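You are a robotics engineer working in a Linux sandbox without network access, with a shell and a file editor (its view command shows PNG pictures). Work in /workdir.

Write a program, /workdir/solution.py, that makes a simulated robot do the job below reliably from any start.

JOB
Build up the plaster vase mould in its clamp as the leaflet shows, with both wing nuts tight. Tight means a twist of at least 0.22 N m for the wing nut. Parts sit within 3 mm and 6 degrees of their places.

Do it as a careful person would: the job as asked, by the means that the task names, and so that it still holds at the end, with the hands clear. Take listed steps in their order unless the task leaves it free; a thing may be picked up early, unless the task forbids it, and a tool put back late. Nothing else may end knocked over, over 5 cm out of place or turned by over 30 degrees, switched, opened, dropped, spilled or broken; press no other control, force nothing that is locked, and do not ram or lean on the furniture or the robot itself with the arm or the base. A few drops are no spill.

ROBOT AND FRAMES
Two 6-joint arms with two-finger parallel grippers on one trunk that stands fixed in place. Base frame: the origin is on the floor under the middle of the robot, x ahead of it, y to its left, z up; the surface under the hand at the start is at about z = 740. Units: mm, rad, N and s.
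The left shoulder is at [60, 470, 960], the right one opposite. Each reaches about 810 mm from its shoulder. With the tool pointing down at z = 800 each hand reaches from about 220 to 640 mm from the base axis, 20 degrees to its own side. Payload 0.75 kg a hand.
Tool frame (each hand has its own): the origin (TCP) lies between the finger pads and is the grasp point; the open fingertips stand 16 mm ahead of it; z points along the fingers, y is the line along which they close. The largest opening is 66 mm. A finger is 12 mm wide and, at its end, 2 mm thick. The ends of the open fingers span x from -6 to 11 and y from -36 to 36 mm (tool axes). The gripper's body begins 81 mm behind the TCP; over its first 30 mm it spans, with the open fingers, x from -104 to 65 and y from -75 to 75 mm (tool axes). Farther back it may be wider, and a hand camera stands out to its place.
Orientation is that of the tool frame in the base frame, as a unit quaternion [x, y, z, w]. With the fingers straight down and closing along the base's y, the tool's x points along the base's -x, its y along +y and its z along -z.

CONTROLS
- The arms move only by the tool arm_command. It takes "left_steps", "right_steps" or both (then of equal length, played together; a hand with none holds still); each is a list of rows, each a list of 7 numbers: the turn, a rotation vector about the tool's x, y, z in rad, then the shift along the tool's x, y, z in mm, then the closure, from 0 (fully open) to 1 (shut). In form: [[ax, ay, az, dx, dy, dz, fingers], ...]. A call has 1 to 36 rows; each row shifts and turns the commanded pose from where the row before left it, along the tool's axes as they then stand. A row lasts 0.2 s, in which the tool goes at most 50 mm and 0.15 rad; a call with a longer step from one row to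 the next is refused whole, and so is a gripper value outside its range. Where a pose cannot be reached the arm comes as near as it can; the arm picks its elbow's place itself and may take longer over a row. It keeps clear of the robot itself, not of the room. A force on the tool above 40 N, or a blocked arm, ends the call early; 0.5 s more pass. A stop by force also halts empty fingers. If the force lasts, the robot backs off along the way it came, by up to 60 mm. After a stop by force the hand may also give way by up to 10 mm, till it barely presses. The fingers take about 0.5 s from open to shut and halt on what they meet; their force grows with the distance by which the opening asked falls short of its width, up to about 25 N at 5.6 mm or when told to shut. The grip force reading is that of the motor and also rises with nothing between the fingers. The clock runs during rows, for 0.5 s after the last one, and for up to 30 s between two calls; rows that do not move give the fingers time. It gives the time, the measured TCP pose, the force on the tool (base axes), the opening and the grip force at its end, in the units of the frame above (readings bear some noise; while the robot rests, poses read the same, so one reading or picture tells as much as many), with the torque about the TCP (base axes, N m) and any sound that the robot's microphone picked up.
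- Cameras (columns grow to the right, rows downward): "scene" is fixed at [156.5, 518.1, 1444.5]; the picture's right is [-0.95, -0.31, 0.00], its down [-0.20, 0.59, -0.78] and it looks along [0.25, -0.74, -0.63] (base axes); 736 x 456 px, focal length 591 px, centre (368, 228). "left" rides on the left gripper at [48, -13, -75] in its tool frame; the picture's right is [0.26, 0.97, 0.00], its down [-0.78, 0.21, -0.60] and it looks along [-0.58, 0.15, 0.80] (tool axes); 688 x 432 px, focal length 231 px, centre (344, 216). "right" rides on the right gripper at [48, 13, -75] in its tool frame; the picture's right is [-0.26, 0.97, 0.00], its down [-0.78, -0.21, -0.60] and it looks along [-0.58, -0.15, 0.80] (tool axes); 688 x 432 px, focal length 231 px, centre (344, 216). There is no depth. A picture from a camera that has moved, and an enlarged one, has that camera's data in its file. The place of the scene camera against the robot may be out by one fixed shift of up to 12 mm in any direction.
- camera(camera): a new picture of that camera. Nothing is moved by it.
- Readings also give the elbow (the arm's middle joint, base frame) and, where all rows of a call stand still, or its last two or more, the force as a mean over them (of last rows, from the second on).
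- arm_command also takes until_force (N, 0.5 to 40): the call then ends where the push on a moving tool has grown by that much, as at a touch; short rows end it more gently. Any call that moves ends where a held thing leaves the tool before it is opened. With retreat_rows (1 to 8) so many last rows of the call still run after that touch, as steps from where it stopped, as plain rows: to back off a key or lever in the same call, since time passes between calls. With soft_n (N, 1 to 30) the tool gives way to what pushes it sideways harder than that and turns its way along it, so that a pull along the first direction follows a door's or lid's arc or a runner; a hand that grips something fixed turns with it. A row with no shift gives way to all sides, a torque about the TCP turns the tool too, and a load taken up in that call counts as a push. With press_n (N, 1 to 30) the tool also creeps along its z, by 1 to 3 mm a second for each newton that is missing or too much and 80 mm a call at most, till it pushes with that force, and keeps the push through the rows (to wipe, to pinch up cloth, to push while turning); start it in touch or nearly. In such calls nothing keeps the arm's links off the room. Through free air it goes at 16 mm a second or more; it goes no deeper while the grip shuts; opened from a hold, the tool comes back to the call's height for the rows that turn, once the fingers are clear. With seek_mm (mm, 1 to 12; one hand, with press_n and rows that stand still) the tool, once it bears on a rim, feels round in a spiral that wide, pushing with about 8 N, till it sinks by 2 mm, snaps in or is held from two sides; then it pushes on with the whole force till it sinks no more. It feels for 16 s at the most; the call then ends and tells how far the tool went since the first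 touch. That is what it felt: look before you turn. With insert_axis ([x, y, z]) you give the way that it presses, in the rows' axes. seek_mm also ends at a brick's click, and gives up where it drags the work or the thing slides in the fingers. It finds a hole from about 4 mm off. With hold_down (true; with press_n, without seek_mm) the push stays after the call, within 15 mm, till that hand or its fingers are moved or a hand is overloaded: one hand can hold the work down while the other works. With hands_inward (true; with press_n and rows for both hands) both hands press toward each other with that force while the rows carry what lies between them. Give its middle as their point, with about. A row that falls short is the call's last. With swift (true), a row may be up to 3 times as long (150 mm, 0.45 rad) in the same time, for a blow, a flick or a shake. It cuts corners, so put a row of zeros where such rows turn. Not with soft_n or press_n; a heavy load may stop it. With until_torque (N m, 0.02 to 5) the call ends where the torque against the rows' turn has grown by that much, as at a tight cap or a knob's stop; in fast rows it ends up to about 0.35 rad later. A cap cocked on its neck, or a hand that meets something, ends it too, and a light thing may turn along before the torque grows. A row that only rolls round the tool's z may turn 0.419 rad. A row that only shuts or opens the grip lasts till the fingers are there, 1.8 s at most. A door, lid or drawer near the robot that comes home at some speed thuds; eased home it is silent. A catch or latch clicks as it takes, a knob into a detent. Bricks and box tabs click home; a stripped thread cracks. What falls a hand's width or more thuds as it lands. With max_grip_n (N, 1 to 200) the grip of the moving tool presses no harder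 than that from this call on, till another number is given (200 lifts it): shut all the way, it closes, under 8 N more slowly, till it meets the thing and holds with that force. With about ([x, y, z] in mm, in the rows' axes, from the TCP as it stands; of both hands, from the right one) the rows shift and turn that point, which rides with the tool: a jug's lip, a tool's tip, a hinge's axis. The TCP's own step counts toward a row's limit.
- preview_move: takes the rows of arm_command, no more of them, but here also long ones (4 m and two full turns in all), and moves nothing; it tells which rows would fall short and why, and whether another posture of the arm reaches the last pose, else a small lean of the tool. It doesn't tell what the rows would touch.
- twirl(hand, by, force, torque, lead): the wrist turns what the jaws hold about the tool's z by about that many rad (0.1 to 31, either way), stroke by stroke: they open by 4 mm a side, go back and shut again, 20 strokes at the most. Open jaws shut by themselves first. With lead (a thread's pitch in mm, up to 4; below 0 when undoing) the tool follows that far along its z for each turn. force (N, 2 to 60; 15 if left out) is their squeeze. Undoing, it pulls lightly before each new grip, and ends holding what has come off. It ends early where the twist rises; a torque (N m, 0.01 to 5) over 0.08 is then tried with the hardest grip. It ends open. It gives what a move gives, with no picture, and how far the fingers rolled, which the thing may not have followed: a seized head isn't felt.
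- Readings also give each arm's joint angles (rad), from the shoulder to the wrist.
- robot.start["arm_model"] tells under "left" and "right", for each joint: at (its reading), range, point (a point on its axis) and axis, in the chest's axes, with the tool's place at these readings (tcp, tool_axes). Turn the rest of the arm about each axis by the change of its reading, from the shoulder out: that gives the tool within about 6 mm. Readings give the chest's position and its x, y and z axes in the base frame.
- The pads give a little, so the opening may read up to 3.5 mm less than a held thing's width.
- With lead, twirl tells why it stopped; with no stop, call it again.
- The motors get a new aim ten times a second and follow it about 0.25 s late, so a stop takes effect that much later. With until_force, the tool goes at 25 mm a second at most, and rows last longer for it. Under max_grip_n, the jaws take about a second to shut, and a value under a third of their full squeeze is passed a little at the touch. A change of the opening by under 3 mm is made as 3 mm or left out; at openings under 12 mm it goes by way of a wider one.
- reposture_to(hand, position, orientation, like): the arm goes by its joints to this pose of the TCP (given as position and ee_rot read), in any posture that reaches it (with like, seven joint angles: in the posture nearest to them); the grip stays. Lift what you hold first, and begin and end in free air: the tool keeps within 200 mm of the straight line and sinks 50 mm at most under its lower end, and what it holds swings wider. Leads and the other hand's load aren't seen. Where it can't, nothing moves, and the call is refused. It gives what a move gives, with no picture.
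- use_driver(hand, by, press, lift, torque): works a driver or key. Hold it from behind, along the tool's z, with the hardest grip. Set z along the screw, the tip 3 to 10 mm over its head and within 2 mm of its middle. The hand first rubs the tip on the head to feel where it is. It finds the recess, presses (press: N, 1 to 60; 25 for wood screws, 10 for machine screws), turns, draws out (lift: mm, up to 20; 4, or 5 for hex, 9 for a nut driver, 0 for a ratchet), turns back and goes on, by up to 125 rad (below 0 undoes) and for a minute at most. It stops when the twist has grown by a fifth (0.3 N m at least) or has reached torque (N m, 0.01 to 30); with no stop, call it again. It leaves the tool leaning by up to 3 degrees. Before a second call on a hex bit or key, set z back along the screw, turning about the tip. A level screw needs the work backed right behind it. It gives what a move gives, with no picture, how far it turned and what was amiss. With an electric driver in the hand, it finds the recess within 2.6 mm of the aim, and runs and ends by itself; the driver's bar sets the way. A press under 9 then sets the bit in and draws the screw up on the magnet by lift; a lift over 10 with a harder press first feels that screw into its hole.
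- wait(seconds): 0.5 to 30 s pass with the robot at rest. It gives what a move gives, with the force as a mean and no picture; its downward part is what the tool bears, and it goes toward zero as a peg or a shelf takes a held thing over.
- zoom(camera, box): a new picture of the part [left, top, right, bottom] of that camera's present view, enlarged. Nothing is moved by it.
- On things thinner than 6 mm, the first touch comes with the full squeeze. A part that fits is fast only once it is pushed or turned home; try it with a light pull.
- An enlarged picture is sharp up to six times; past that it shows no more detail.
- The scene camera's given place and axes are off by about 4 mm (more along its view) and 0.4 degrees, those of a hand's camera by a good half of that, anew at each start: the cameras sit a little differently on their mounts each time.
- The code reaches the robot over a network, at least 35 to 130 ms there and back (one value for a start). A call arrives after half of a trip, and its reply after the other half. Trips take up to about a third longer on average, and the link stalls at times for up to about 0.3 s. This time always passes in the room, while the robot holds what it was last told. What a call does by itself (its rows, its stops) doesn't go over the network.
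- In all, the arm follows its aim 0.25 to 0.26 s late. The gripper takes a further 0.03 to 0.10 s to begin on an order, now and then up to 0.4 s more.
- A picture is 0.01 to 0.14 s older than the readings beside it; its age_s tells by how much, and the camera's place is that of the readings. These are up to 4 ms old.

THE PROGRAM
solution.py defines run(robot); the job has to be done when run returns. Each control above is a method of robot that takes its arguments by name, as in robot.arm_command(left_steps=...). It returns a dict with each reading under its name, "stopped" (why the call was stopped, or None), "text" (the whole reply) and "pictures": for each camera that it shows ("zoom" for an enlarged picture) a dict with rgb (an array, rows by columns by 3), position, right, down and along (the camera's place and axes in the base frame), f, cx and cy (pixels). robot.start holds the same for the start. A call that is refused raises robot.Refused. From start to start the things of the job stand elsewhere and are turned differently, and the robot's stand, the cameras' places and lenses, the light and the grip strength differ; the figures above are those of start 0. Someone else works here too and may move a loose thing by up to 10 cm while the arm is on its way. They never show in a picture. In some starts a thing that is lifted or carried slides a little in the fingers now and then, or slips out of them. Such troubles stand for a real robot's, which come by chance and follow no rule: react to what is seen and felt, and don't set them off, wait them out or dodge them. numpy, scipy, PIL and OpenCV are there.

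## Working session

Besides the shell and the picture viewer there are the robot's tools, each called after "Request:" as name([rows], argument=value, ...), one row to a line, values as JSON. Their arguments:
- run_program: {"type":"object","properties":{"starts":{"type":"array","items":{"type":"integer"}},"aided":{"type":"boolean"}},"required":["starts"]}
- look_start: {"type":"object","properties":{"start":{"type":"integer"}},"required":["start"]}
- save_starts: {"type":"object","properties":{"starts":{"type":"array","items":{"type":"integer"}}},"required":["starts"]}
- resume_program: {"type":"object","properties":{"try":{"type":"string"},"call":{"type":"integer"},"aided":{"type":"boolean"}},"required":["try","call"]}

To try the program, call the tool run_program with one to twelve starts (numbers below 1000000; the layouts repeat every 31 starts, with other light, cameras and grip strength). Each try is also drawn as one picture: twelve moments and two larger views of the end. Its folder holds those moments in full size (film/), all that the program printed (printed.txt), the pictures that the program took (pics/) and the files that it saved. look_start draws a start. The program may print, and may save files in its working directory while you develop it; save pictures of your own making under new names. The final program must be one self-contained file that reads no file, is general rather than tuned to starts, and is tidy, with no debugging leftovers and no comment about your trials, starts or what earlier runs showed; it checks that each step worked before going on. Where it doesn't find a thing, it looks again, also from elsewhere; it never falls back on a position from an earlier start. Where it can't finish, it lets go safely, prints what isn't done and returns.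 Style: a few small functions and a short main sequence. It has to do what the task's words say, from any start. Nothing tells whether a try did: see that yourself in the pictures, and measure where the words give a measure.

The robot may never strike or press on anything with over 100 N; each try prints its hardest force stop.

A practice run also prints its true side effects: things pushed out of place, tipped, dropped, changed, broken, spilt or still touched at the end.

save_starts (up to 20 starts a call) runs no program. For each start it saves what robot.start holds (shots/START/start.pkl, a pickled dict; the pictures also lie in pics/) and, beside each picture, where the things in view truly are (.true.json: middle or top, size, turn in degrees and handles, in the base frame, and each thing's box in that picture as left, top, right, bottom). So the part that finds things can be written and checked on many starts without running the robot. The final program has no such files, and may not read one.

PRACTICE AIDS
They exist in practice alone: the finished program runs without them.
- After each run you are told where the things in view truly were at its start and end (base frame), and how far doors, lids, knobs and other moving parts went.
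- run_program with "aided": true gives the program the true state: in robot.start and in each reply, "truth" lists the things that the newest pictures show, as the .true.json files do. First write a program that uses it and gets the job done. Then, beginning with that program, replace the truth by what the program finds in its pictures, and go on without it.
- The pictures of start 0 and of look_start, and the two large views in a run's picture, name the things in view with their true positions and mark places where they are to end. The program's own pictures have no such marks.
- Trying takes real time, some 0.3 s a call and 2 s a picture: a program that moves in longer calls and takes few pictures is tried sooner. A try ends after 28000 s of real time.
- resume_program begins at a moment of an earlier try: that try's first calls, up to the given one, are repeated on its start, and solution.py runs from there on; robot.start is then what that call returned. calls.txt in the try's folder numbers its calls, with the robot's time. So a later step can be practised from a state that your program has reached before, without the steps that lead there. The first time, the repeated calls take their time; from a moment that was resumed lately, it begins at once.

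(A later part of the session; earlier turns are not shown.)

```bash
cd /workdir; cat src/s1*.py src/s2*.py src/s3*.py
```

```text
"""Builds the plaster vase mould in its clamp and tightens both wing nuts.

Every part has a small edge model. The hand cameras fit these models, and one
filter keeps both the parts' poses and each arm's true kinematics up to date.
Units: mm and rad. Poses are 4 x 4 matrices, or stacks of them.
"""
import collections
import functools
import itertools

import cv2
import numpy as np
from numpy.linalg import inv, norm
from scipy.spatial import ConvexHull
from scipy.spatial.transform import Rotation

TABLE = 740.0
OPEN = 66.0
TIPS = np.array([3.0, 0, 12])
ROD_X, ROD_TOP = 82.0, 162.0
X, Y, Z = 0, 1, 2
PI = np.pi
DEG = PI / 180


class Trouble(Exception):
    """A step did not work."""


# ------------------------------------------------------------------ poses

def shift(x=0.0, y=0.0, z=0.0):
    p = np.stack(np.broadcast_arrays(x, y, z), -1)
    T = np.tile(np.eye(4), p.shape[:-1] + (1, 1))
    T[..., :3, 3] = p
    return T


def turn(axis, angle):
    T = np.tile(np.eye(4), np.shape(angle) + (1, 1))
    i, j = (axis + 1) % 3, (axis + 2) % 3
    T[..., i, i] = T[..., j, j] = np.cos(angle)
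    T[..., j, i] = np.sin(angle)
    T[..., i, j] = -T[..., j, i]
    return T


def pose(v):
    """Pose from a shift and a rotation vector."""
    v = np.array(v, float)
    T = shift(v[..., 0], v[..., 1], v[..., 2])
    T[..., :3, :3] = Rotation.from_rotvec(v[..., 3:]).as_matrix()
    return T


def vector(T):
    """Shift and rotation vector of a pose."""
    return np.concatenate([T[..., :3, 3], Rotation.from_matrix(T[..., :3, :3]).as_rotvec()], -1)


def nudge(T, v):
    """T shifted, and turned about its own origin, along the outer axes."""
    D = pose(v)
    out = D @ T
    out[..., :3, 3] = T[..., :3, 3] + D[..., :3, 3]
    return out


def apply(T, points):
    return points @ np.swapaxes(T[..., :3, :3], -1, -2) + T[..., None, :3, 3]


def line(A, B, step=5.0):
    """Poses along the straight way from A to B, without A."""
    v = np.r_[B[:3, 3] - A[:3, 3], vector(B @ inv(A))[3:]]
    n = int(max(norm(v[:3]), 150 * norm(v[3:])) / step) + 1
    return nudge(A, np.arange(1, n + 1)[:, None] / n * v)


def heading(T):
    return np.arctan2(T[..., 1, 0], T[..., 0, 0])


def wrap(angle, period=2 * PI):
    return (angle + period / 2) % period - period / 2


# ----------------------------------------------------------------- shapes

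def rect(x0, x1, y0, y1, z):
    return np.array([[x0, y0, z], [x1, y0, z], [x1, y1, z], [x0, y1, z]], float)


def box(a, b, z):
    return rect(-a, a, -b, b, z)


def ring(r, z, x=0, y=0, n=24):
    a = np.arange(n) * 2 * PI / n
    return np.c_[x + r * np.cos(a), y + r * np.sin(a), np.full(n, z)]


def sample(a, b, step):
    """Points along the segments from a to b, and the segment that each lies on."""
    counts = np.maximum(1, np.round(norm(b - a, axis=1) / step)).astype(int)
    i = np.repeat(np.arange(len(a)), counts)
    t = np.concatenate([(np.arange(c) + .5) / c for c in counts])
    return a[i] + t[:, None] * (b - a)[i], i


class Shape:
    """Edges for the cameras to match, and convex solids that hide and obstruct."""

    def __init__(self, colour=None, top=np.inf):
        self.colour, self.top = colour, top
        self.edges, self.solids, self.corners, self.wires = [], [], [], []

    def outline(self, points, facing=(0, 0, 1), closed=True):
        """Edges drawn on a face."""
        points = np.array(points, float)
        pairs = list(zip(points, np.roll(points, -1, 0)))
        self.edges += [(a, b, facing, facing, True) for a, b in (pairs if closed else pairs[:-1])]

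    def block(self, low, high, edges="", solid=True, hole=False):
        """The solid between two rings. edges names its Low, High and Side edges that show;
        a small letter stands for those that show only in outline."""
        middle = (low.mean(0) + high.mean(0)) / 2
        sides = np.cross(np.roll(low, -1, 0) - low, high - low)
        sides *= np.sign(((low - middle) * sides).sum(1))[:, None] * (-1 if hole else 1)
        up = np.tile(high.mean(0) - middle, (len(low), 1))
        kinds = {"l": (low, np.roll(low, -1, 0), sides, -up), "h": (high, np.roll(high, -1, 0), sides, up),
                 "s": (low, high, sides, np.roll(sides, 1, 0))}
        for letter in edges:
            self.edges += [(*edge, letter.isupper()) for edge in zip(*kinds[letter.lower()])]
        if solid and not hole:
            corners = np.vstack([low, high])
            planes = np.unique(ConvexHull(corners).equations.round(4), axis=0)
            self.solids.append((planes, corners.min(0), corners.max(0)))
            self.corners.append(corners)
            self.wires += [sample(a, b, 7)[0] for a, b, _, _ in kinds.values()] + [corners]

    def done(self, step=2.0):
        self.wire = np.vstack(self.wires)
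        self.low, self.high = self.wire.min(0), self.wire.max(0)
        self.middle = (self.low + self.high) / 2
        self.radius = norm(self.wire - self.middle, axis=1).max()
        if self.edges:
            a, b, one, other, sharp = (np.array(column) for column in zip(*self.edges))
            points, i = sample(a, b, step)
            mixed = np.argsort(np.arange(len(i)) * .618034 % 1)
            i, self.points, self.step = i[mixed], points[mixed], step
            self.along = ((b - a) / norm(b - a, axis=1)[:, None])[i]
            self.faces, self.sharp = np.array([one[i], other[i]], float), sharp[i]
        return self

    def facing(self, eye, which=slice(None)):
        """Which edge points are turned towards an eye, or each of several."""
        one, other = (eye @ F.T > (F * self.points[which]).sum(1) for F in self.faces[:, which])
        return (one != other) | (one & self.sharp[which])

    def hides(self, points, eye, grow=-.15):
        hidden = np.zeros(len(points), bool)
        for planes, _, _ in self.solids:
            a, b = (p @ planes[:, :3].T + planes[:, 3] - grow for p in (points, eye))
            t = a / np.where(a == b, 1e-9, a - b)
            enter = np.where(a > 0, np.where(b > 0, 2, t), 0).max(1)
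            hidden |= enter < np.where((a <= 0) & (b > 0), t, 1).min(1)
        return hidden

    def gaps(self, points, limit):
        """For each row of points, about its least distance from the solids, if under limit."""
        gaps = np.full(len(points), float(limit))
        rows, columns = np.nonzero(((points > self.low - limit) & (points < self.high + limit)).all(-1))
        points = points[rows, columns]
        for planes, low, high in self.solids:
            near = ((points > low - limit) & (points < high + limit)).all(-1)
            np.minimum.at(gaps, rows[near], (points[near] @ planes[:, :3].T + planes[:, 3]).max(1))
        return gaps


def clamp_shape():
    s = Shape("wood", top=18)
    s.block(box(104.1, 61.7, 0), box(104.1, 61.7, 17.5), "LHS")
    s.block(box(66.9, 51, 17.5), box(66.9, 51, 25.6), "LHS")
    s.outline(box(58.8, 43, 25.6))
    for x in (-ROD_X, ROD_X):
        s.block(ring(3.8, 24, x, n=12), ring(3.8, 132, x, n=12), "s")
        s.block(ring(3.7, 139, x, n=12), ring(3.7, ROD_TOP - .7, x, n=12), "hs")
        for z in (17.5, 132):
            s.block(ring(7.4, z, x, n=6), ring(7.4, z + 6.6, x, n=6), "LHs")
        for y in (-49.1, 49.1):
            s.outline(ring(3.8, 18.5, 92.2 * np.sign(x), y, 12))
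    return s.done()


def foot_shape():
    s = Shape("plaster", top=18)
    s.block(box(56, 40, 0), box(56, 40, 17.4), "LS")
    s.block(ring(18, 17.4), ring(18, 27.1), "LHs")
    for side in (-1, 1):
        s.block(rect(side * 44.7, side * 56, -40, 40, 17.4), rect(side * 45.7, side * 56, -40, 40, 24.4), "HS")
        s.outline([[-44.7, side * 40, 17.4], [44.7, side * 40, 17.4]], closed=False)
    return s.done()


def half_shape():
    s = Shape("plaster")
    levels = [(44, 40, 0), (44, 40, 44.4), (41.1, 37.2, 44.4), (41.1, 37.2, 61.5), (39.2, 35.2, 80)]
    for low, high, edges in ((0, 1, "LS"), (2, 3, "S"), (3, 4, "S")):
        s.block(*(rect(-x, x, 0, y, z) for x, y, z in (levels[low], levels[high])), edges, solid=low == 0)
    for side in (-1, 1):
        s.block(rect(side * 15, side * 40.5, 0, 36.6, 44), rect(side * 15, side * 39.2, 0, 35.2, 80))
    s.block(rect(-15, 15, 15, 36.6, 44), rect(-15, 15, 15, 35.2, 80))
    s.outline(rect(-44, 44, 0, 40, 44.4)[[1, 2, 3, 0]], closed=False)
    s.outline([*rect(-39.2, 39.2, 0, 35.2, 80)[[1, 2, 3, 0]], [-36.5, 0, 80], [-32.5, 4, 80], [-28.5, 0, 80],
               *ring(15.3, 79)[12::-1], [28.8, 0, 80], [32.5, -3.7, 80], [36.2, 0, 80]])
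    s.outline([[32.5, -3.7, 0], [32.5, -3.7, 80]], (0, -1, 0), closed=False)
    return s.done()


def band_shape():
    s = Shape("blue")
    s.block(box(45.6, 41.5, 0), box(45.6, 41.5, 16), "lhs", solid=False)
    s.block(box(42.5, 38.4, 0), box(42.5, 38.4, 16), "lh", hole=True)
    for side in (-1, 1):
        for wall in ((-45.6, 45.6, side * 38.4, side * 41.5), (side * 42.5, side * 45.6, -41.5, 41.5)):
            s.block(rect(*wall, 0), rect(*wall, 16))
        s.block(*(rect(-5.75, 5.75, side * 40.5, side * 61, z) for z in (0, 16)), "lhs")
    return s.done()


def collar_shape():
    s = Shape("plaster")
    s.block(ring(27.05, 7.5, n=36), ring(27.05, 29, n=36), "LHs")
    s.block(ring(14.5, 0), ring(14.5, 7.5), "ls")
    s.outline(ring(19, 29))
    return s.done()


def bar_shape():
    s = Shape("wood")
    s.block(box(100, 23, 0), box(100, 23, 14), "LHS")
    for r, x in ((5, -ROD_X), (14, 0), (5, ROD_X)):
        s.outline(ring(r, 14, x))
        s.outline(ring(r, 0, x), (0, 0, -1))
    return s.done()


def nut_shape():
    s = Shape("brass")
    s.block(ring(8.45, 0), ring(8.45, 11), "lhs")
    s.outline(ring(4.3, 11, n=12))
    s.outline(ring(4.3, 0, n=12), (0, 0, -1))
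    wing = (7.5, 3), (17.3, 8.3), (19.1, 18.1), (17.6, 20.6), (12.3, 20.3), (7.25, 11.6)
    for side in (-1, 1):
        s.block(*(np.array([[side * x, y, z] for x, z in wing]) for y in (-1.8, 1.8)), "lhs")
    return s.done(1.0)


@functools.lru_cache(64)
def finger_shape(opening):
    """The fingers in their tool frame."""
    s = Shape()
    levels = [(-1.7, 8, 0, 1.8, 16.44), (-16.1, 16.1, 4, 19.9, -24), (-23.5, 19, 4.5, 25, -36),
              (-29, 28, 5.5, 26.5, -46), (-29, 28, 5.5, 26.5, -56), (-20, 20, 3, 26.5, -76)]
    for side in (-1, 1):
        rings = [rect(x0, x1, side * (opening / 2 + y0), side * (opening / 2 + y1), z) for x0, x1, y0, y1, z in levels]
        for k in range(len(rings) - 1):
            s.block(rings[k], rings[k + 1], "" if k else "ls")
    return s.done(1.0)


def body_shape():
    """The gripper's body, its camera and the wrist in the tool frame, with a margin."""
    s = Shape()
    for x0, x1, y, z0, z1 in ((-28, 33, 79, -77, -105), (-48, 48, 45, -97, -245),
                              (-110, -45, 27, -93, -155), (40, 71, 33, -65, -112)):
        s.block(rect(x0, x1, -y, y, z0), rect(x0, x1, -y, y, z1))
    return s.done()


@functools.lru_cache(4)
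def fence_shape(back):
    """Room kept free round the work, measured from the clamp along the base's axes: the leaflets
    from back onwards, the other tools on the left and the slab roller on the right."""
    s = Shape()
    s.block(rect(back, 400, -265, 165, 0), rect(back + 135, 400, -265, 165, 270))
    s.block(rect(260, 400, 165, 600, 0), rect(165, 400, 165, 600, 275))
    for *ground, height in ((-110, 260, 320, 600, 35), (36, 74, 361, 399, 190),
                            (39, 74, -700, -266, 102), (60, 400, -700, -360, 140)):
        s.block(rect(*ground, 0), rect(*ground, height))
    s.wires = s.corners
    return s.done()

# ------------------------------------------------------------------- arms

class Arm:
    """One arm: its kinematics, what is known of their errors, and its motion."""

    SPREAD = np.r_[[.05] * 6, [.05] * 4, [4] * 3, [.008] * 3, 1.8, 1.8, 4, [.005] * 3, [1] * 3, [.004] * 3]
    ZERO, FLEX, BASE, MOUNT, DRIFT = slice(0, 6), slice(6, 10), slice(10, 16), slice(16, 22), slice(22, 28)
    SAG, PLAY = np.array([0, -.008, 0, 0, 0, 0]), np.array([.003, .019, .005, .004, .004, .003])

    def __init__(self, robot, side):
        self.robot, self.side, self.sign, self.view = robot, side, 1 if side == "left" else -1, None
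        start, model = robot.start, robot.start["arm_model"][side]
        shoulder, elbow, wrist = np.array(model["point"])[[1, 3, 5]]
        self.base = shift(*(shoulder + start["chest position"]))
        self.links = norm(elbow - shoulder), norm(wrist - elbow), norm(model["tcp"] - wrist)
        self.error = np.zeros(len(self.SPREAD))
        self.read(start)
        joints = [0, 1, 3, 4, 5, 6]
        zero = (self.q - np.array(start[side + "_joint angles"])[joints]) * [0, 1, 1, 0, 0, 0]
        self.low, self.high = np.array(model["range"])[joints].T + zero + [[.07], [-.07]]
        self.low[[2, 4]] = .22, .3
        self.aim, self.closure, self.held, self.grasp = self.q.copy(), 0.0, None, None
        self.sag, self.way = self.SAG, np.zeros(6)
        self.lens = inv(self.forward(self.q)) @ camera_pose(start["pictures"][side])

    def frames(self, q):
        """Frames of the shoulder, elbow, forearm, wrist and tool at joint angles q."""
        q = np.moveaxis(q, -1, 0)
        shoulder = self.base @ turn(Z, q[0]) @ turn(Y, q[1])
        elbow = shoulder @ shift(z=self.links[0]) @ turn(Y, q[2])
        forearm = elbow @ shift(z=self.links[1]) @ turn(Z, q[3])
        wrist = forearm @ turn(Y, q[4])
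        return shoulder, elbow, forearm, wrist, wrist @ turn(Z, q[5]) @ shift(z=self.links[2])

    def forward(self, q):
        return self.frames(q)[-1]

    def inverse(self, T):
        a, b, hand = self.links
        x, y, z = np.moveaxis(T[..., :3, 3] - hand * T[..., :3, 2] - self.base[:3, 3], -1, 0)
        bend = np.arccos(np.clip((x * x + y * y + z * z - a * a - b * b) / (2 * a * b), -1, 1))
        pan = np.arctan2(y, x)
        lift = np.arctan2(np.hypot(x, y), z) - np.arctan2(b * np.sin(bend), a + b * np.cos(bend))
        W = turn(Y, -lift - bend) @ turn(Z, -pan) @ T
        return np.stack([pan, lift, bend, np.arctan2(W[..., 1, 2], W[..., 0, 2]),
                         np.arccos(np.clip(W[..., 2, 2], -1, 1)), np.arctan2(W[..., 2, 1], -W[..., 2, 0])], -1)

    def slack(self, q, error):
        """How far the joints truly stand from their readings: wrong zeros and bending under weight."""
        frames = self.frames(q)
        weight = frames[-1][..., :3, 3] - 120 * frames[-1][..., :3, 2]
        lever = [(np.cross(weight - F[..., :3, 3], [0, 0, -1]) * F[..., :3, axis]).sum(-1)
                 for F, axis in zip(frames, (Y, Y, Z, Y))]
        out = error[..., self.ZERO] + 0 * q
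        out[..., 1:5] += error[..., self.FLEX] * np.stack(lever, -1) / 500
        return out

    def footing(self, error):
        return self.base @ pose(error[..., self.BASE]) @ inv(self.base)

    def tool(self, q=None, error=None):
        """True pose of the tool at readings q."""
        q, error = self.q if q is None else q, self.error if error is None else error
        return self.footing(error) @ self.forward(q + self.slack(q, error)) @ pose(error[..., self.DRIFT])

    def joints(self, T):
        """Readings at which the tool truly stands at T, and whether the arm can go there."""
        true = self.inverse(inv(self.footing(self.error)) @ T @ inv(pose(self.error[self.DRIFT])))
        q = true - self.slack(true - self.slack(true, self.error), self.error)
        return q, ((q > self.low) & (q < self.high)).all(-1) & (true[..., 2] > .1)

    def read(self, reply):
        T = shift(*reply[self.side + "_position"])
        T[:3, :3] = Rotation.from_quat(reply[self.side + "_ee_rot"]).as_matrix()
        self.reply, self.q = reply, self.inverse(T)
        self.width, self.twist = reply[self.side + "_gripper_width"], -T[:3, 2] @ reply[self.side + "_ft_torque"]

    def rows(self, aim):
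        """Rows that take the joints' aim to a new one."""
        limit = .4 if np.allclose(aim[:5], self.aim[:5], atol=1e-9) else .14
        for count in itertools.count(2):
            T = self.forward(np.linspace(self.aim, aim, count))
            steps = vector(inv(T[:-1]) @ T[1:]).round(7)
            if norm(steps[:, :3], axis=1).max() < 45 and norm(steps[:, 3:], axis=1).max() < limit:
                self.aim = np.array(aim)
                return [[*v[3:], *v[:3], self.closure] for v in steps.tolist()]

    def send(self, aims, **options):
        """Plays joint aims as rows. Returns why it was stopped, or None."""
        rows = [row for aim in aims for row in self.rows(aim)]
        for i in range(0, len(rows), 36):
            self.read(self.robot.arm_command(**{self.side + "_steps": rows[i:i + 36]}, **options))
            if self.reply["stopped"]:
                self.aim = self.q.copy()
                return self.reply["stopped"]
        return None

    def lag(self):
        """How far the joints rest from their aim, beyond their friction."""
        return self.aim - self.q - self.PLAY * self.way

    def settle(self, share):
        """Learns the sag in free air. Too large a lag means that the robot has changed the aim itself."""
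        self.sag = self.sag + share * (self.lag() - self.sag)
        if (abs(self.lag() - self.SAG) > [.02, .045, .03, .025, .025, .025]).any():
            self.aim, self.sag = self.aim - self.lag() + self.SAG, self.SAG

    def follow(self, path, touching=False, **options):
        """Drives the joints along a path, aiming past it by their friction and sag."""
        aims = []
        for step, q in zip(np.diff([self.q, *path], axis=0), path):
            self.way = np.clip(self.way + step / .002, -1, 1)
            aims.append(q + self.sag + self.PLAY * self.way)
        stopped = self.send([*aims, aims[-1]], **options)
        if stopped and not options:
            raise Trouble(f"the {self.side} arm was stopped: {stopped}")
        if not stopped and not touching:
            self.settle(.6)
        return stopped

    def move(self, *poses, step=8.0, **options):
        """Goes straight from pose to pose."""
        poses = [self.tool(), *poses]
        path, possible = self.joints(np.concatenate([line(A, B, step) for A, B in zip(poses, poses[1:])]))
        if abs(np.diff([self.q, *path], axis=0)).max() > 1 or not np.isfinite(path).all():
            raise Trouble(f"the {self.side} arm cannot go straight there")
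        return self.follow(np.clip(path, self.low - [.03, .03, .1, .03, .1, .03], self.high + .03), **options)

    def offset(self, T, point, q=None):
        """The shift of a point of the tool, and the turn, that would bring the tool to T."""
        now = self.tool(q)
        return np.concatenate([(apply(T, point[None]) - apply(now, point[None]))[..., 0, :],
                               vector(T @ inv(now))[..., 3:]], -1)

    def trim(self, T, point, within, tries=8):
        """Corrects the pose until each part of its offset lies within the given bounds.
        The joints move by jerks, so the finer ones do most of it."""
        jerk = np.array([.003, .006, .013, .006, .009, .005])
        for _ in range(tries):
            miss = self.offset(T, point) / within
            if abs(miss).max() < 1 or abs(self.lag() - self.sag).max() > .035:
                break
            J = (miss - self.offset(T, point, self.q + 1e-4 * np.eye(6)) / within).T / 1e-4
            choices = []
            for used in itertools.product((0, 1), repeat=6):
                K = J * used
                step = np.linalg.solve(K.T @ K + 200 * np.eye(6), K.T @ miss)
                left = ((miss - K @ step) ** 2).sum() + ((K * jerk) ** 2).sum() / 12 + 200 * step @ step
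                choices.append((left, used, step))
            step = min(choices[1:])[2]
            step *= min(1, .04 / abs(step).max())
            way = np.where(abs(step) > 1e-6, np.sign(step), self.way)
            aim = self.aim + step + self.PLAY * (way - self.way)
            self.way = way
            if self.send([aim, aim]):
                raise Trouble(f"the {self.side} arm was stopped: {self.reply['stopped']}")
        return abs(self.offset(T, point) / within).max() < 1

    def raised(self, q, up):
        """Joints q with the hand raised by the shoulder alone, which moves it without sideways jerks."""
        return q - np.multiply.outer(up, np.eye(6)[1]) / norm((self.forward(q) - self.base)[:2, 3])

    def roll(self, by, **options):
        """Turns the last joint alone, slowly. Returns why it was stopped, or None."""
        turns = np.linspace(0, by, int(abs(by) / .13) + 2)[1:]
        self.way[5] = np.sign(by)
        return self.send(self.aim + np.outer([*turns, by], np.eye(6)[5]), **options)

    def grip(self, opening, force=200):
        self.closure = float(np.clip(1 - opening / OPEN, 0, 1))
        self.send([self.aim] * 3, max_grip_n=force)


def camera_pose(picture):
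    T = shift(*picture["position"])
    T[:3, :3] = Rotation.from_matrix(np.transpose([picture[k] for k in ("right", "down", "along")])).as_matrix()
    return T
```

```bash
cd /workdir; cat src/s4*.py src/s5*.py src/s6*.py
```

```text
# ----------------------------------------------------------------- vision

class View:
    """One picture, prepared for matching edges."""

    def __init__(self, picture):
        self.f, self.centre = picture["f"], np.array([picture["cx"], picture["cy"]]) - .5
        self.rgb = cv2.GaussianBlur(np.asarray(picture["rgb"], np.float32), (0, 0), .7) + 4
        self.image = 16 * np.sqrt(self.rgb)
        self.size = np.array(self.rgb.shape[1::-1])
        smooth = cv2.GaussianBlur(self.image, (0, 0), .8).clip(0, 255).astype(np.uint8)
        gx, gy = (cv2.Sobel(smooth, cv2.CV_32F, *d) for d in ((1, 0), (0, 1)))
        slope = np.arctan2(2 * (gx * gy).sum(2), (gx * gx - gy * gy).sum(2)) / 2 + PI / 2
        edge = cv2.Canny(smooth, 16, 28, L2gradient=True) > 0
        self.distance = np.array([cv2.distanceTransform(
            np.uint8(~(edge & (abs(wrap(slope - k * PI / 8, PI)) < .3))), cv2.DIST_L2, 3) for k in range(8)])

    def project(self, points):
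        return self.f * points[..., :2] / np.maximum(points[..., 2:], 1) + self.centre

    def inside(self, pixels):
        return ((pixels > 3) & (pixels < self.size - 4)).all(-1)

    def index(self, pixels):
        return tuple(np.moveaxis(np.clip(pixels + .5, 0, self.size - 1).astype(int), -1, 0)[::-1])

    def trace(self, shape, M, which):
        """Pixels of some edge points of a shape at camera poses M, and the edges' directions there."""
        pixels = self.project(apply(M, shape.points[which]))
        return pixels, self.project(apply(M, shape.points[which] + shape.along[which])) - pixels

    def closeness(self, shape, M, which, blur):
        """For each pose and edge point: from 0 to 1, how near an edge of the same direction lies."""
        pixels, along = self.trace(shape, M, which)
        slope = np.round(np.arctan2(along[..., 1], along[..., 0]) * 8 / PI).astype(int) % 8
        return self.inside(pixels) / (1 + (self.distance[(slope, *self.index(pixels))] / blur) ** 2)

    def match(self, shape, M, which, reach):
        """For each edge point: how many pixels off the nearest clear edge lies, how clear it is,
        and how that offset changes as the shape moves."""
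        pixels, along = self.trace(shape, M, which)
        spacing = norm(along, axis=1) + 1e-9
        along /= spacing[:, None]
        normal = along[:, ::-1] * [1, -1]
        k = np.arange(-reach - 1.5, reach + 1.6, .5)
        across = pixels[:, None] + k[:, None] * normal[:, None]
        profile = sum(cv2.remap(self.image, np.float32(across + s * along[:, None]), None, cv2.INTER_LINEAR,
                                borderMode=cv2.BORDER_REPLICATE) for s in (-1.5, 0, 1.5)) / 3
        step = norm(profile[:, 2:] - profile[:, :-2], axis=2) / 3 ** .5
        before, here, after, k = step[:, :-2], step[:, 1:-1], step[:, 2:], k[2:-2]
        merit = (here >= after) * (here > before) * (here > 2) * np.sqrt(np.minimum(here, 25))
        merit = merit * np.exp(-.5 * (k / (.6 * reach)) ** 2)
        best = np.arange(len(pixels)), merit.argmax(1)
        a, b, c = before[best], here[best], after[best]
        offset = k[best[1]] + .5 * np.clip(.5 * (a - c) / np.minimum(a - 2 * b + c, -1e-6), -1, 1)
        weight = (merit[best] > 0) * np.sqrt(np.minimum(b, 12) / 12) * np.minimum(1, spacing * shape.step / 4)
        P = apply(M, shape.points[which])
        pull = np.c_[normal, -(normal * P[:, :2]).sum(1) / P[:, 2]] * self.f / P[:, 2:] @ M[:3, :3]
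        return offset, weight, np.c_[pull, np.cross(shape.points[which], pull)]


def visible(view, shape, M, blockers):
    """Edge points of a shape that the picture shows. blockers are (shape, camera pose, margin)."""
    points = apply(M, shape.points)
    which = np.flatnonzero(shape.facing(inv(M)[:3, 3]) & (points[:, 2] > 20) & view.inside(view.project(points)))
    for other, N, margin in [(shape, M, -.15), *blockers]:
        back = inv(N)
        which = which[~other.hides(apply(back, points[which]), back[:3, 3], margin)]
    return which


def climb(view, shape, M, root, which):
    """Coarse search among the poses M @ pose(root @ u), with u of unit spread. Returns the best u."""
    random, best = np.random.default_rng(0), np.zeros((1, 6))
    pixels = view.trace(shape, M @ pose(np.vstack([np.zeros(6), root.T])), which[:60])[0]
    spread = np.sqrt(((pixels[1:] - pixels[0]) ** 2).sum((0, 2)).mean())
    width = 1.0
    while spread * width > 1.5:
        count = int(np.clip(150 * spread * width, 300, 4000))
        u = np.vstack([best, best[random.integers(len(best), size=count)] + width * random.normal(size=(count, 6))])
        score = view.closeness(shape, M @ pose(u @ root.T), which[:120], 1 + spread * width / 5).mean(1)
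        best = u[np.argsort(.004 * (u * u).sum(1) - score)[:12]]
        width /= 2
    return best[0]


def fit(view, shape, M, covariance, blockers):
    """Fits a shape, thought to lie at camera pose M. Returns the information matrix and vector
    for its offset from M, the fitted pose and the share of its edges found; or None if out of sight."""
    which = visible(view, shape, M, blockers)
    if len(which) < 25:
        return None
    root = np.linalg.cholesky(covariance + 1e-12 * np.eye(6))
    u = climb(view, shape, M, root, which)
    for reach in (4, 3, 2.5, 2, 2):
        found = M @ pose(root @ u)
        if reach in (4, 2.5):
            which = visible(view, shape, found, blockers)
            if len(which) < 25:
                return None
        offset, weight, J = view.match(shape, found, which, reach)
        support = np.mean((weight > 0) & (abs(offset) < 1.2))
        weight = weight / (1 + (offset / (.35 * reach)) ** 2) ** 2 / .5 ** 2
        H = J.T * weight @ J
        b = J.T @ (weight * offset) + H @ root @ u
        u = np.linalg.solve(root.T @ H @ root + np.eye(6), root.T @ b)
    trust = inv(np.eye(6) + H * np.repeat([.15, .0015], 3) ** 2)
    return trust @ H, trust @ b, M @ pose(root @ u), support


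# ------------------------------------------------------------------ world

LYING = shift(z=8.45) @ turn(X, PI / 2)
NUT_RESTS = [LYING, np.eye(4), LYING @ turn(Z, .36), LYING @ turn(Z, -.36),
             shift(y=-11) @ turn(X, .6) @ shift(y=11) @ LYING]


class Thing:
    """A part. Its pose is in the base frame, or in its holder's tool frame; None while it is lost.
    rests are the ways it can lie on the table; until it is disturbed it lies in the first."""

    def __init__(self, name, shape, rests=(np.eye(4),), wobble=.2):
        self.name, self.shape, self.rests, self.wobble = name, shape, rests, wobble
        self.pose = self.holder = self.slot = None
        self.support, self.placed, self.disturbed = 0.0, False, False

    def on_table(self, spread):
        """Spread of its pose where it lies loose."""
        tilt = self.wobble if self.disturbed else .2
        return [spread, spread, max(.2, tilt / 15), tilt, tilt, spread + tilt]


class World:
    """What is known of the arms and the things, with one covariance for all of it."""

    def __init__(self, robot):
        self.robot = robot
        self.arms = [Arm(robot, side) for side in ("right", "left")]
        self.clamp, self.foot = Thing("clamp", clamp_shape()), Thing("foot piece", foot_shape())
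        self.halves = [Thing("mould half", half_shape()) for _ in range(2)]
        self.band, self.collar = Thing("band", band_shape()), Thing("collar", collar_shape())
        self.bar = Thing("bar", bar_shape())
        self.nuts = [Thing("wing nut", nut_shape(), NUT_RESTS, 12) for _ in range(2)]
        self.things = [self.clamp, self.bar, self.band, self.foot, *self.halves, self.collar, *self.nuts]
        self.fingers = Thing("fingers", None)
        start = 0
        for item in [*self.arms, *self.things, self.fingers]:
            item.slot = np.arange(start, start + (len(Arm.SPREAD) if item in self.arms else 6))
            start += len(item.slot)
        self.covariance = np.diag(np.r_[Arm.SPREAD, Arm.SPREAD, np.zeros(start - 2 * len(Arm.SPREAD))] ** 2)
        self.back = 136
        self.last = {arm: arm.tool() for arm in self.arms}

    def put(self, thing, T, spread, holder=None):
        """Takes a thing to be at T, give or take spread (mm along, degrees about the outer axes)."""
        thing.pose, thing.holder = T, holder
        self.covariance[thing.slot, :] = self.covariance[:, thing.slot] = 0
        self.loosen(thing, spread)

    def loosen(self, thing, spread):
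        """Allows for a thing having moved; one that is held turns about the fingertips."""
        root = np.diag(np.array(spread) * np.repeat([1, DEG], 3))
        if thing.holder:
            root[3:, :3] = np.cross(root[3:, 3:], thing.pose[:3, 3] - TIPS)
        self.covariance[np.ix_(thing.slot, thing.slot)] += root.T @ root

    def where(self, thing):
        return thing.holder.tool() @ thing.pose if thing.holder else thing.pose

    def camera(self, arm):
        return arm.tool() @ arm.lens @ pose(arm.error[Arm.MOUNT])

    def other(self, arm):
        return self.arms[arm is self.arms[0]]

    def relative(self, arm, thing):
        """A thing's pose before an arm's camera, and how it changes with the filter's state."""
        slots = np.r_[self.arms[0].slot, self.arms[1].slot, thing.slot]
        steps = 1e-5 * np.eye(len(slots) + 1, len(slots), -1)
        error = {a: a.error + steps[:, a.slot] for a in self.arms}
        T = nudge(thing.pose, steps[:, -6:])
        if thing.holder:
            T = thing.holder.tool(error=error[thing.holder]) @ T
        M = inv(arm.tool(error=error[arm]) @ arm.lens @ pose(error[arm][:, Arm.MOUNT])) @ T
        G = np.zeros((6, len(self.covariance)))
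        G[:, slots] = vector(inv(M[0]) @ M[1:]).T / 1e-5
        return M[0], G

    def blockers(self, arm, but=None):
        back = inv(self.camera(arm))
        found = [(t.shape, back @ self.where(t), .5) for t in self.things if t.pose is not None and t is not but]
        hands = [a for a in self.arms if (a.held or a is arm) and not (but is self.fingers and a is but.holder)]
        return [(finger_shape(a.width), back @ a.tool(), 1.5) for a in hands] + found

    def measure(self, arm, view, thing):
        """Fits one thing in a picture and, if it is there, learns from it. None if it is out of sight."""
        M, G = self.relative(arm, thing)
        result = fit(view, thing.shape, M, G @ self.covariance @ G.T, self.blockers(arm, thing))
        if result is None:
            return None
        H, b, _, thing.support = result
        if thing.support < .5:
            return False
        self.learn(G, H, b)
        return True

    def learn(self, G, H, b):
        P = self.covariance
        gain = P @ G.T @ inv(np.eye(6) + H @ G @ P @ G.T)
        P = P - gain @ H @ G @ P
        self.covariance, change = (P + P.T) / 2, gain @ b
        for other in self.arms:
            other.error += change[other.slot]
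        for other in self.things:
            if other.pose is not None:
                other.pose = nudge(other.pose, change[other.slot])

    def moved(self, arm):
        """Lets the local part of an arm's error fade with the way since its last picture."""
        v = vector(inv(self.last[arm]) @ arm.tool())
        keep, slot = np.exp(-.05 - (norm(v[:3]) + 150 * norm(v[3:])) / 200), arm.slot[Arm.DRIFT]
        arm.error[Arm.DRIFT] *= keep
        self.covariance[slot, :] *= keep
        self.covariance[:, slot] *= keep
        self.covariance[slot, slot] += (1 - keep ** 2) * Arm.SPREAD[Arm.DRIFT] ** 2
        self.last[arm] = arm.tool()

    def see(self, arm, view):
        """Measures all that should be in a picture. Returns for each thing whether it was there."""
        other = self.other(arm)
        if other.held:
            slot = other.slot[Arm.DRIFT]
            self.covariance[slot, slot] += (3 * Arm.SPREAD[Arm.DRIFT]) ** 2
        for hand in [arm] * (not arm.held) + [other] * bool(other.held):
            self.fingers.shape = finger_shape(hand.width)
            self.put(self.fingers, np.eye(4), [.1, .1, .1, .05, .05, .05], hand)
            self.measure(arm, view, self.fingers)
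        return {thing: self.measure(arm, view, thing) for thing in self.things if thing.pose is not None}


# ----------------------------------------------------------------- search

class Shot:
    """A picture with its camera's pose, split by colour for searching."""

    def __init__(self, world, arm, zone):
        view = self.view = arm.view
        self.back = inv(world.camera(arm))
        self.anchor = None if world.clamp.pose is None else self.back @ world.clamp.pose
        self.open = ~self.cover(finger_shape(arm.width), self.back @ arm.tool())
        table = view.project(apply(self.back, lattice(zone, 10, TABLE)))
        table = view.index(table[view.inside(table) & self.open[view.index(table)]])
        level = np.median(view.rgb[table], 0) if len(table[0]) else view.rgb.mean((0, 1))
        r, g, b = np.moveaxis(np.log(view.rgb / level), 2, 0)
        warm, green = r - b, g - (r + b) / 2
        self.colours = {"blue": warm < -.5, "wood": (abs(warm - .62) < .33) & (green < .13),
                        "brass": (warm > .5) & (green > .14), "plaster": (r + g + b > .6) & (abs(warm) < .22)}

    def cover(self, shape, M):
        mask = silhouette([self.view.project(apply(M, corners)) for corners in shape.corners], self.view.size[::-1])
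        return cv2.dilate(mask, np.ones((5, 5))) > 0

    def focus(self, world, colour):
        """Prepares a search for a colour, leaving out the known things that have it."""
        if self.anchor is not None:
            self.back = self.anchor @ inv(world.clamp.pose)
        self.free = self.open.copy()
        for thing in world.things:
            if thing.shape.colour == colour and thing.pose is not None and not thing.holder:
                self.free &= ~self.cover(thing.shape, self.back @ thing.pose)
        self.mask = self.colours[colour] & self.free
        self.near = cv2.dilate(np.uint8(self.mask), np.ones((7, 7))) > 0

    def votes(self, shape, T, count, blur):
        """For each pose: how many of some edge points find an edge of the right colour, and how many could."""
        M, which = self.back @ T, slice(count)
        eyes = -np.einsum("kji,kj->ki", M[:, :3, :3], M[:, :3, 3])
        pixels = self.view.project(apply(M, shape.points[which]))
        index = self.view.index(pixels)
        shown = shape.facing(eyes, which) & self.view.inside(pixels) & self.free[index]
        found = self.view.closeness(shape, M, which, blur) * (.4 + .6 * self.near[index])
        return np.array([(found * shown).sum(1), shown.sum(1)])


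def silhouette(solids, size):
    mask = np.zeros(size, np.uint8)
    for pixels in solids:
        cv2.fillConvexPoly(mask, cv2.convexHull(np.int32(pixels.clip(-9999, 9999).round())), 1)
    return mask


def lattice(zone, step, z):
    (x0, y0), (x1, y1) = zone
    x, y = np.mgrid[x0:x1:step, y0:y1:step]
    return np.c_[x.ravel(), y.ravel(), np.full(x.size, z)]


def likely_places(shape, rest, shots, zone):
    """Poses on the table at which the pictures show a patch of a thing's colour and outline."""
    centre, step = apply(rest, shape.middle[None])[0], np.clip(shape.radius / 10, 3, 7)
    points = lattice(zone, step, TABLE + min(apply(rest, shape.wire)[:, 2].max(), shape.top))
    coloured, shown = np.zeros((2, len(points)))
    for shot in shots:
        pixels = shot.view.project(apply(shot.back, points))
        inside, index = shot.view.inside(pixels), shot.view.index(pixels)
        coloured, shown = coloured + (inside & shot.mask[index]), shown + (inside & shot.free[index])
    share = (coloured / (shown + .3)).reshape(len(np.unique(points[:, 0])), -1)
    yaws = np.linspace(0, 2 * PI, int(max(24, shape.radius / 1.8)), endpoint=False)
    turned, n = turn(Z, yaws) @ shift(*-centre[:2]) @ rest, int(1.3 * shape.radius / step)
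    stamps = [silhouette([apply(T, c)[:, 1::-1] / step + n for c in shape.corners], (2 * n + 1,) * 2) for T in turned]
    match = np.array([cv2.filter2D(share, -1, s - s.mean(), borderType=cv2.BORDER_CONSTANT) for s in stamps])
    yaw, place = np.divmod(np.argsort(-match, None)[:6000], len(points))
    return shift(*points[place, :2].T, TABLE) @ turned[yaw]


def search(world, thing, shots, zone):
    """The pose on the table that explains the pictures best, and its score from 0 to 1."""
    shape, random = thing.shape, np.random.default_rng(0)
    for shot in shots:
        shot.focus(world, shape.colour)
    T = np.concatenate([likely_places(shape, rest, shots, zone) for rest in thing.rests[:None if thing.disturbed else 1]])
    for count, blur, keep, step in ((60, 3, 150, 3), (100, 2, 40, 1.5), (200, 1.5, 10, .8), (400, 1.2, 1, 0)):
        found, shown = sum(shot.votes(shape, T, count, blur) for shot in shots)
        score = found / (shown + .06 * count)
        best = np.argsort(-score)[:keep]
        steps = random.normal(size=(16 * len(best), 6)) * step * [1, 1, 0, 0, 0, 1.5 / shape.radius]
        T = np.concatenate([T[best], nudge(np.repeat(T[best], 16, 0), steps)])
    return T[0], score.max()
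```

```bash
cd /workdir; cat src/s7*.py
```

```text
# --------------------------------------------------------------- planning

Grasp = collections.namedtuple("Grasp", "pose width opening twist use cost")


def grasps(point, yaws, leans, width, opening, depth=5, twist=0, use="final", cost=0, frame=np.eye(4)):
    """Grasps whose fingertips go down to a point, with the lowest depth mm of their pads centred on it.
    The fingers close across the heading yaw and lean along it. With twist they come in askew and
    turn the thing as they close. use is "final" if the grasp may put the thing in its place, "give"
    if it leaves room for the other hand, "level" if it needs an undisturbed thing, else "shift"."""
    outline = np.array([[-16.1, 0, -24], [-1.7, 0, 16.44], [8, 0, 16.44], [16.1, 0, -24]])
    found = []
    for lean in turn(Y, PI - np.array(leans) * DEG):
        x, _, z = apply(lean, sample(outline[:-1], outline[1:], .5)[0]).T
        x = x[z < z.min() + depth]
        tips = shift(-(x.min() + x.max()) / 2, 0, -z.min()) @ lean
        poses = frame @ shift(*point) @ turn(Z, np.array(yaws) * DEG) @ tips
        found += [Grasp(T, width, opening, twist * DEG, use, cost) for T in poses]
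    return found


def nut_grasps():
    """Across the wing tips from above; for a lying nut also by the hub's ends, or across it."""
    lying = functools.partial(grasps, depth=7, frame=inv(LYING))
    return [*grasps((0, 0, 8), (-90, 90), range(-28, 29, 4), 38, 54, 10),
            *lying((0, -5.5, 5.5), (0, 180), range(-21, 22, 7), 11, 24, use="give"),
            *lying((0, -5.5, 5.5), (0, 180), (-42, -35, -28, 28, 35, 42), 11, 24, use="shift", cost=3),
            *lying((0, -5.5, 9), (-20, 20, 160, 200), LEANS, 14, 30, use="shift", cost=8),
            *lying((0, -16, 2.5), (-90, 90), LEANS, 38, 54, use="level", cost=2),
            *lying((0, -16, 2.5), (-90, 90), (-50, -45, -40, 40, 45, 50), 38, 54, use="level", cost=4),
            *lying((5, -9.7, 2), (45, 65, 225, 245), LEANS, 32, 48, use="level", cost=7),
            *lying((-5, -9.7, 2), (-45, -65, 135, 115), LEANS, 32, 48, use="level", cost=7)]


AROUND, LEANS = range(0, 360, 15), range(-42, 43, 7)
GRASPS = {
    "foot piece": grasps((0, 0, 18.7), AROUND, LEANS, 36, 56),
    "mould half": [g for twist in (0, -15, 15, -30, 30) for g in grasps(
        (0, 22, 64.5), (0, 180), range(-30, 31, 5), 28, 42 + abs(twist) / 3, 9, twist, cost=abs(twist) / 8)]
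    + [g for side in (-1, 1) for g in grasps(
        (22.6 * side, 20.3, 62), (-48 * side, 180 - 48 * side), LEANS, 44, 58, 10, use="shift", cost=8)],
    "band": [g for y in (-1, 1) for yaw in (-1, 1)
             for g in grasps((0, 52 * y, 3), [90 * yaw], y * yaw * np.arange(-40, -9, 5), 11.5, 30)],
    "collar": grasps((0, 0, 12), AROUND, LEANS, 54, OPEN, 6),
    "bar": [g for opening in (64, 56) for g in grasps(
        (0, 0, 2.8), (0, 180), range(-36, 37, 4), 46, opening, cost=(64 - opening) / 4)],
    "wing nut": nut_grasps()}
BODY = body_shape()


def obstacles(world, but=()):
    """(shape, pose) of all that stands in a hand's way."""
    found = [(t.shape, t.pose) for t in world.things if t.pose is not None and not t.holder and t not in but]
    if world.clamp.pose is not None:
        found.append((fence_shape(world.back), shift(*world.clamp.pose[:3, 3])))
    return found


def hand(T, opening):
    return [(finger_shape(opening), T), (BODY, T)]


def clearance(shape, T, others, limit=25.0):
    """For each pose of a shape, its distance from the nearest of the others, if under limit."""
    gaps = np.full(len(T), limit)
    for other, U in others:
        M = inv(U) @ T
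        middle = apply(M, shape.middle[None])[:, 0]
        near = norm(middle - middle.clip(other.low, other.high), axis=1) < shape.radius + limit
        if near.any():
            gaps[near] = np.min([gaps[near], other.gaps(apply(M[near], shape.wire), limit),
                                 shape.gaps(apply(inv(M[near]), other.wire), limit)], 0)
    return gaps


def stand_clearance(points):
    """How far rows of points keep from the room that the robot reserves for its own stand."""
    return (points[..., ::2] - [185, 833]).max(-1).min(-1)


def arm_clearance(arm, T, others, opening=OPEN):
    """The same for the gripper's body and the forearm, and with the table and the robot's stand."""
    _, elbow, wrist, _, read = arm.frames(arm.joints(T)[0])
    forearm = np.linspace(elbow[:, :3, 3], wrist[:, :3, 3], 16, axis=1)
    return np.min([*(shape.gaps(apply(inv(U), forearm), 75) - 50 for shape, U in others),
                   clearance(BODY, T, others), apply(T, np.vstack(BODY.corners))[..., 2].min(-1) - TABLE,
                   stand_clearance(apply(read, BODY.wire)) + 11,
                   stand_clearance(apply(read, finger_shape(opening).wire)) + 1], 0)


def clear_of(T, up=40):
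    """The pose from which the fingers come in to a grasp at T."""
    return shift(z=up) @ T @ shift(z=-15)


def strain(arm, T, margin=1.0):
    """How awkward it is to work at the tool poses T; infinite if the arm cannot."""
    costs, corners = np.full(T.shape[:-2], np.inf), np.vstack(BODY.corners)
    upright = (T[..., 2, 2] < -.6) & ((T[..., 2, :3] @ corners.T).min(-1) + T[..., 2, 3] > TABLE)
    q, possible = arm.joints(T[upright])
    q, upright[upright] = q[possible], possible
    F, cost = arm.forward(q), 8 * (1 + T[upright][:, 2, 2])
    possible = stand_clearance(apply(F, corners)) > -12
    for q in (q, arm.inverse(clear_of(F))):
        room = np.minimum(q - arm.low, arm.high - q)
        possible &= (room > margin * np.array([0, .02, .18, .1, .05, .1])).all(-1)
        cost += 2.5 * (np.maximum(0, 1 - room / [.3, .1, .55, 2.2, .4, .5]) ** 2).sum(-1)
    costs[upright] = np.where(possible, cost, np.inf)
    return costs


def crowding(arm, grasp, T, others, finger_room):
    """The cost of what stands near the hand while it works at T."""
    T = np.array([T, clear_of(T, 0), clear_of(T, 20), clear_of(T)])
    gap = min(arm_clearance(arm, T, others, grasp.opening).min() + 2,
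              clearance(finger_shape(grasp.opening), T, finger_room).min())
    return max(0, 40 / (gap + 1) - 2) if gap > 1 else np.inf


def free_spots(world, thing, others, gap):
    """Poses on the table in which a thing could be set down."""
    clamp = world.clamp.pose[:2, 3]
    points = lattice(clamp + [[-195, -195], [101, 261]], 1.9 * gap, TABLE)
    T = (shift(*points.T)[:, None] @ turn(Z, np.arange(12) * PI / 6)).reshape(-1, 4, 4)
    T = np.concatenate([T @ rest for rest in thing.rests[:2]])
    T = T[apply(T, thing.shape.wire)[..., 0].min(1) > clamp[0] - 235]
    return np.random.default_rng(0).permutation(T[clearance(thing.shape, T, others, gap) == gap])[:900]


def air_spots(giver):
    """Poses in which one hand can hold a nut out to the other."""
    facing = turn(Z, PI * (giver.sign < 0)) @ turn(X, PI / 4) @ turn(Z, np.array([-25, 0, 25]) * DEG)
    return [*shift(320, 0, 850) @ facing, *shift(320, 0, 940) @ facing]


def cheapest(leave, arrive, goal, first):
    """The best chain of (stop, option) pairs from stop 0 to a goal, by way of one of the first stops."""
    value = np.where(goal, 0, np.inf)
    for _ in range(4):
        onward = arrive + value[:, None]
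        value = np.where(goal, 0, (leave + onward.min(0)).min(1))
    chain, stop = [], 0
    while not goal[stop]:
        allowed = onward if chain else np.where(first[:, None], onward, np.inf)
        total = leave[stop] + allowed.min(0)
        if not np.isfinite(total.min()) or len(chain) > 10:
            return []
        chain += [(stop, total.argmin()), (allowed[:, total.argmin()].argmin(), total.argmin())]
        stop = chain[-1][0]
    return chain


def rules(thing, stops, options):
    """Extra costs of leaving each stop with each option, and of arriving there."""
    kind, giver = (np.array(column)[:, None] for column in list(zip(*stops))[1:])
    use, sign = np.array([g.use for _, g in options]), np.array([arm.sign for arm, _ in options])
    takes, gives = (use == "final") & (sign == -giver), (use == "give") & (sign == giver)
    leave = np.where(giver, takes, (kind == "start") & (not thing.holder) | (kind == "table") & (use != "level"))
    arrive = np.where(kind == "air", gives, (kind == "table") | (kind == "goal") & (use == "final"))
    if thing.holder:
        leave[:, -1] = kind[:, 0] == "start"
    extra = [12 + g.cost + 30 * (g.use == "level" and thing.disturbed and not thing.holder) for _, g in options]
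    return np.where(leave, extra, np.inf), np.where(arrive, 0, np.inf)


def plan(world, thing, goals, direct=True, ahead=()):
    """The first leg of the best way to bring a thing to one of its goals, by way of the table or the other
    hand if need be; unless direct it leads to the table, clear of the parts that go in before (ahead).
    Returns the arm, the grasp, the thing's pose at the leg's end and the kind of that stop."""
    holder, options = thing.holder, list(itertools.product(world.arms, GRASPS[thing.name]))
    now, loose = obstacles(world, [thing]), obstacles(world, [thing, *(t for t in world.things if t.placed)])
    stops = [(world.where(thing), "start", holder.sign if holder and holder.grasp.use == "give" else 0)]
    stops += [(T, "goal", 0) for T in goals]
    if thing in world.nuts:
        stops += [(T, "air", arm.sign) for arm in world.arms for T in air_spots(arm)]
    if holder:
        options.append((holder, holder.grasp._replace(pose=inv(thing.pose), twist=0, cost=0)))

    def crowded(stop, k):
        (place, kind, giver), (arm, grasp) = stops[stop], options[k]
        others = now + list(ahead) * (kind != "start")
        if holder and giver == holder.sign != arm.sign:
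            others = others + hand(place @ inv(thing.pose), holder.width)
        if kind == "start" and lowest(finger_shape(grasp.opening), T[stop, k]) < TABLE + .3:
            return np.inf
        return crowding(arm, grasp, T[stop, k], others, loose if kind == "goal" else others)

    for gap in (0, 20.0, 9.0)[not direct:]:
        stops += [(T, "table", 0) for T in free_spots(world, thing, now + list(ahead), gap)] if gap else []
        kind = np.array([kind for _, kind, _ in stops])
        T = np.array([place for place, _, _ in stops])[:, None] @ np.array([g.pose for _, g in options])
        T[0] = [entry(world, thing, g) for _, g in options]
        leave, arrive = rules(thing, stops, options)
        cost, checked = np.full(leave.shape, np.inf), set()
        for arm in world.arms:
            wanted = np.isfinite(np.minimum(leave, arrive)) & [a is arm for a, _ in options]
            cost[wanted] = strain(arm, T[wanted]) + 1
        if holder:
            cost[1:, -1], cost[0, -1] = strain(holder, T[1:, -1], .2), 0
            checked.add((0, len(options) - 1))
        first = direct | (kind == "table")
        while not checked.issuperset(chain := cheapest(leave + cost, arrive + cost, kind == "goal", first)):
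            for pair in set(chain) - checked:
                cost[pair] += crowded(*pair) - 1
            checked.update(chain)
        if chain and (gap or sum(cost[pair] for pair in chain) < 9 * len(chain)):
            return *options[chain[1][1]], *stops[chain[1][0]][:2]
    raise Trouble(f"found no way to move the {thing.name}")


def entry(world, thing, grasp):
    return world.where(thing) @ turn(Z, grasp.twist) @ grasp.pose


def lowest(shape, T):
    return apply(T, shape.wire)[:, 2].min()


def eased(length):
    """Fractions of a way, slow at both ends, one for each row."""
    return (1 - np.cos(np.linspace(0, PI, int(np.ceil(length / 22)) + 2))) / 2


def rising(arm, q, height):
    """Joint path that raises the hand from q, drawing it in where the arm would be too short."""
    T, wrist = arm.forward(q), arm.frames(q)[2][:3, 3] - arm.base[:3, 3]
    up = height * eased(height)
    reach = np.sqrt(np.maximum(max(norm(wrist), 590) ** 2 - (wrist[2] + up) ** 2, 0)) / norm(wrist[:2])
    path = arm.inverse(shift(*np.outer(wrist[:2], np.minimum(reach - 1, 0)), up) @ T)
    return np.clip(path, np.minimum(arm.low, q), np.maximum(arm.high, q))


def travel(world, arm, T):
    """Takes the hand to T: up, across and down, as high as it has to go."""
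    q, possible = arm.joints(T)
    if not possible:
        raise Trouble(f"the {arm.side} arm does not reach")
    other, opening = world.other(arm), round(arm.width if arm.held else OPEN * (1 - arm.closure))
    others = obstacles(world) + hand(other.tool(), other.width)

    def rated(path, escape=False):
        U = arm.tool(path)
        gaps = [arm_clearance(arm, U, others, opening) + 5, clearance(finger_shape(opening), U, others)]
        if arm.held:
            gaps.append(clearance(arm.held.shape, U @ arm.held.pose, others))
        gaps = np.min(gaps, 0)
        return path, ((25 - gaps) ** 2).sum() / 10 + 1e4 * (gaps.min() < (min(0, gaps[0] - 2) if escape else 0))

    @functools.cache
    def lift(at_end, height):
        return rated(rising(arm, q if at_end else arm.q, height), True)

    best = None, 1e4
    for i, j in sorted(itertools.product((0, 40, 80, 130, 190), repeat=2), key=sum):
        cost = (i + j) / 4
        if cost < best[1] and (cost := cost + lift(False, i)[1] + lift(True, j)[1]) < best[1]:
            up, down = lift(False, i)[0], lift(True, j)[0]
            turned = down[-1] - up[-1]
            across, more = rated(up[-1] + turned * eased(norm(turned * [600, 600, 400, 250, 250, 250]))[:, None])
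            if cost + more < best[1]:
                best = [*up[1:-1], *across, *down[-2::-1]], cost + more
    if best[0] is None:
        raise Trouble(f"found no clear way for the {arm.side} arm")
    arm.follow(best[0])
```

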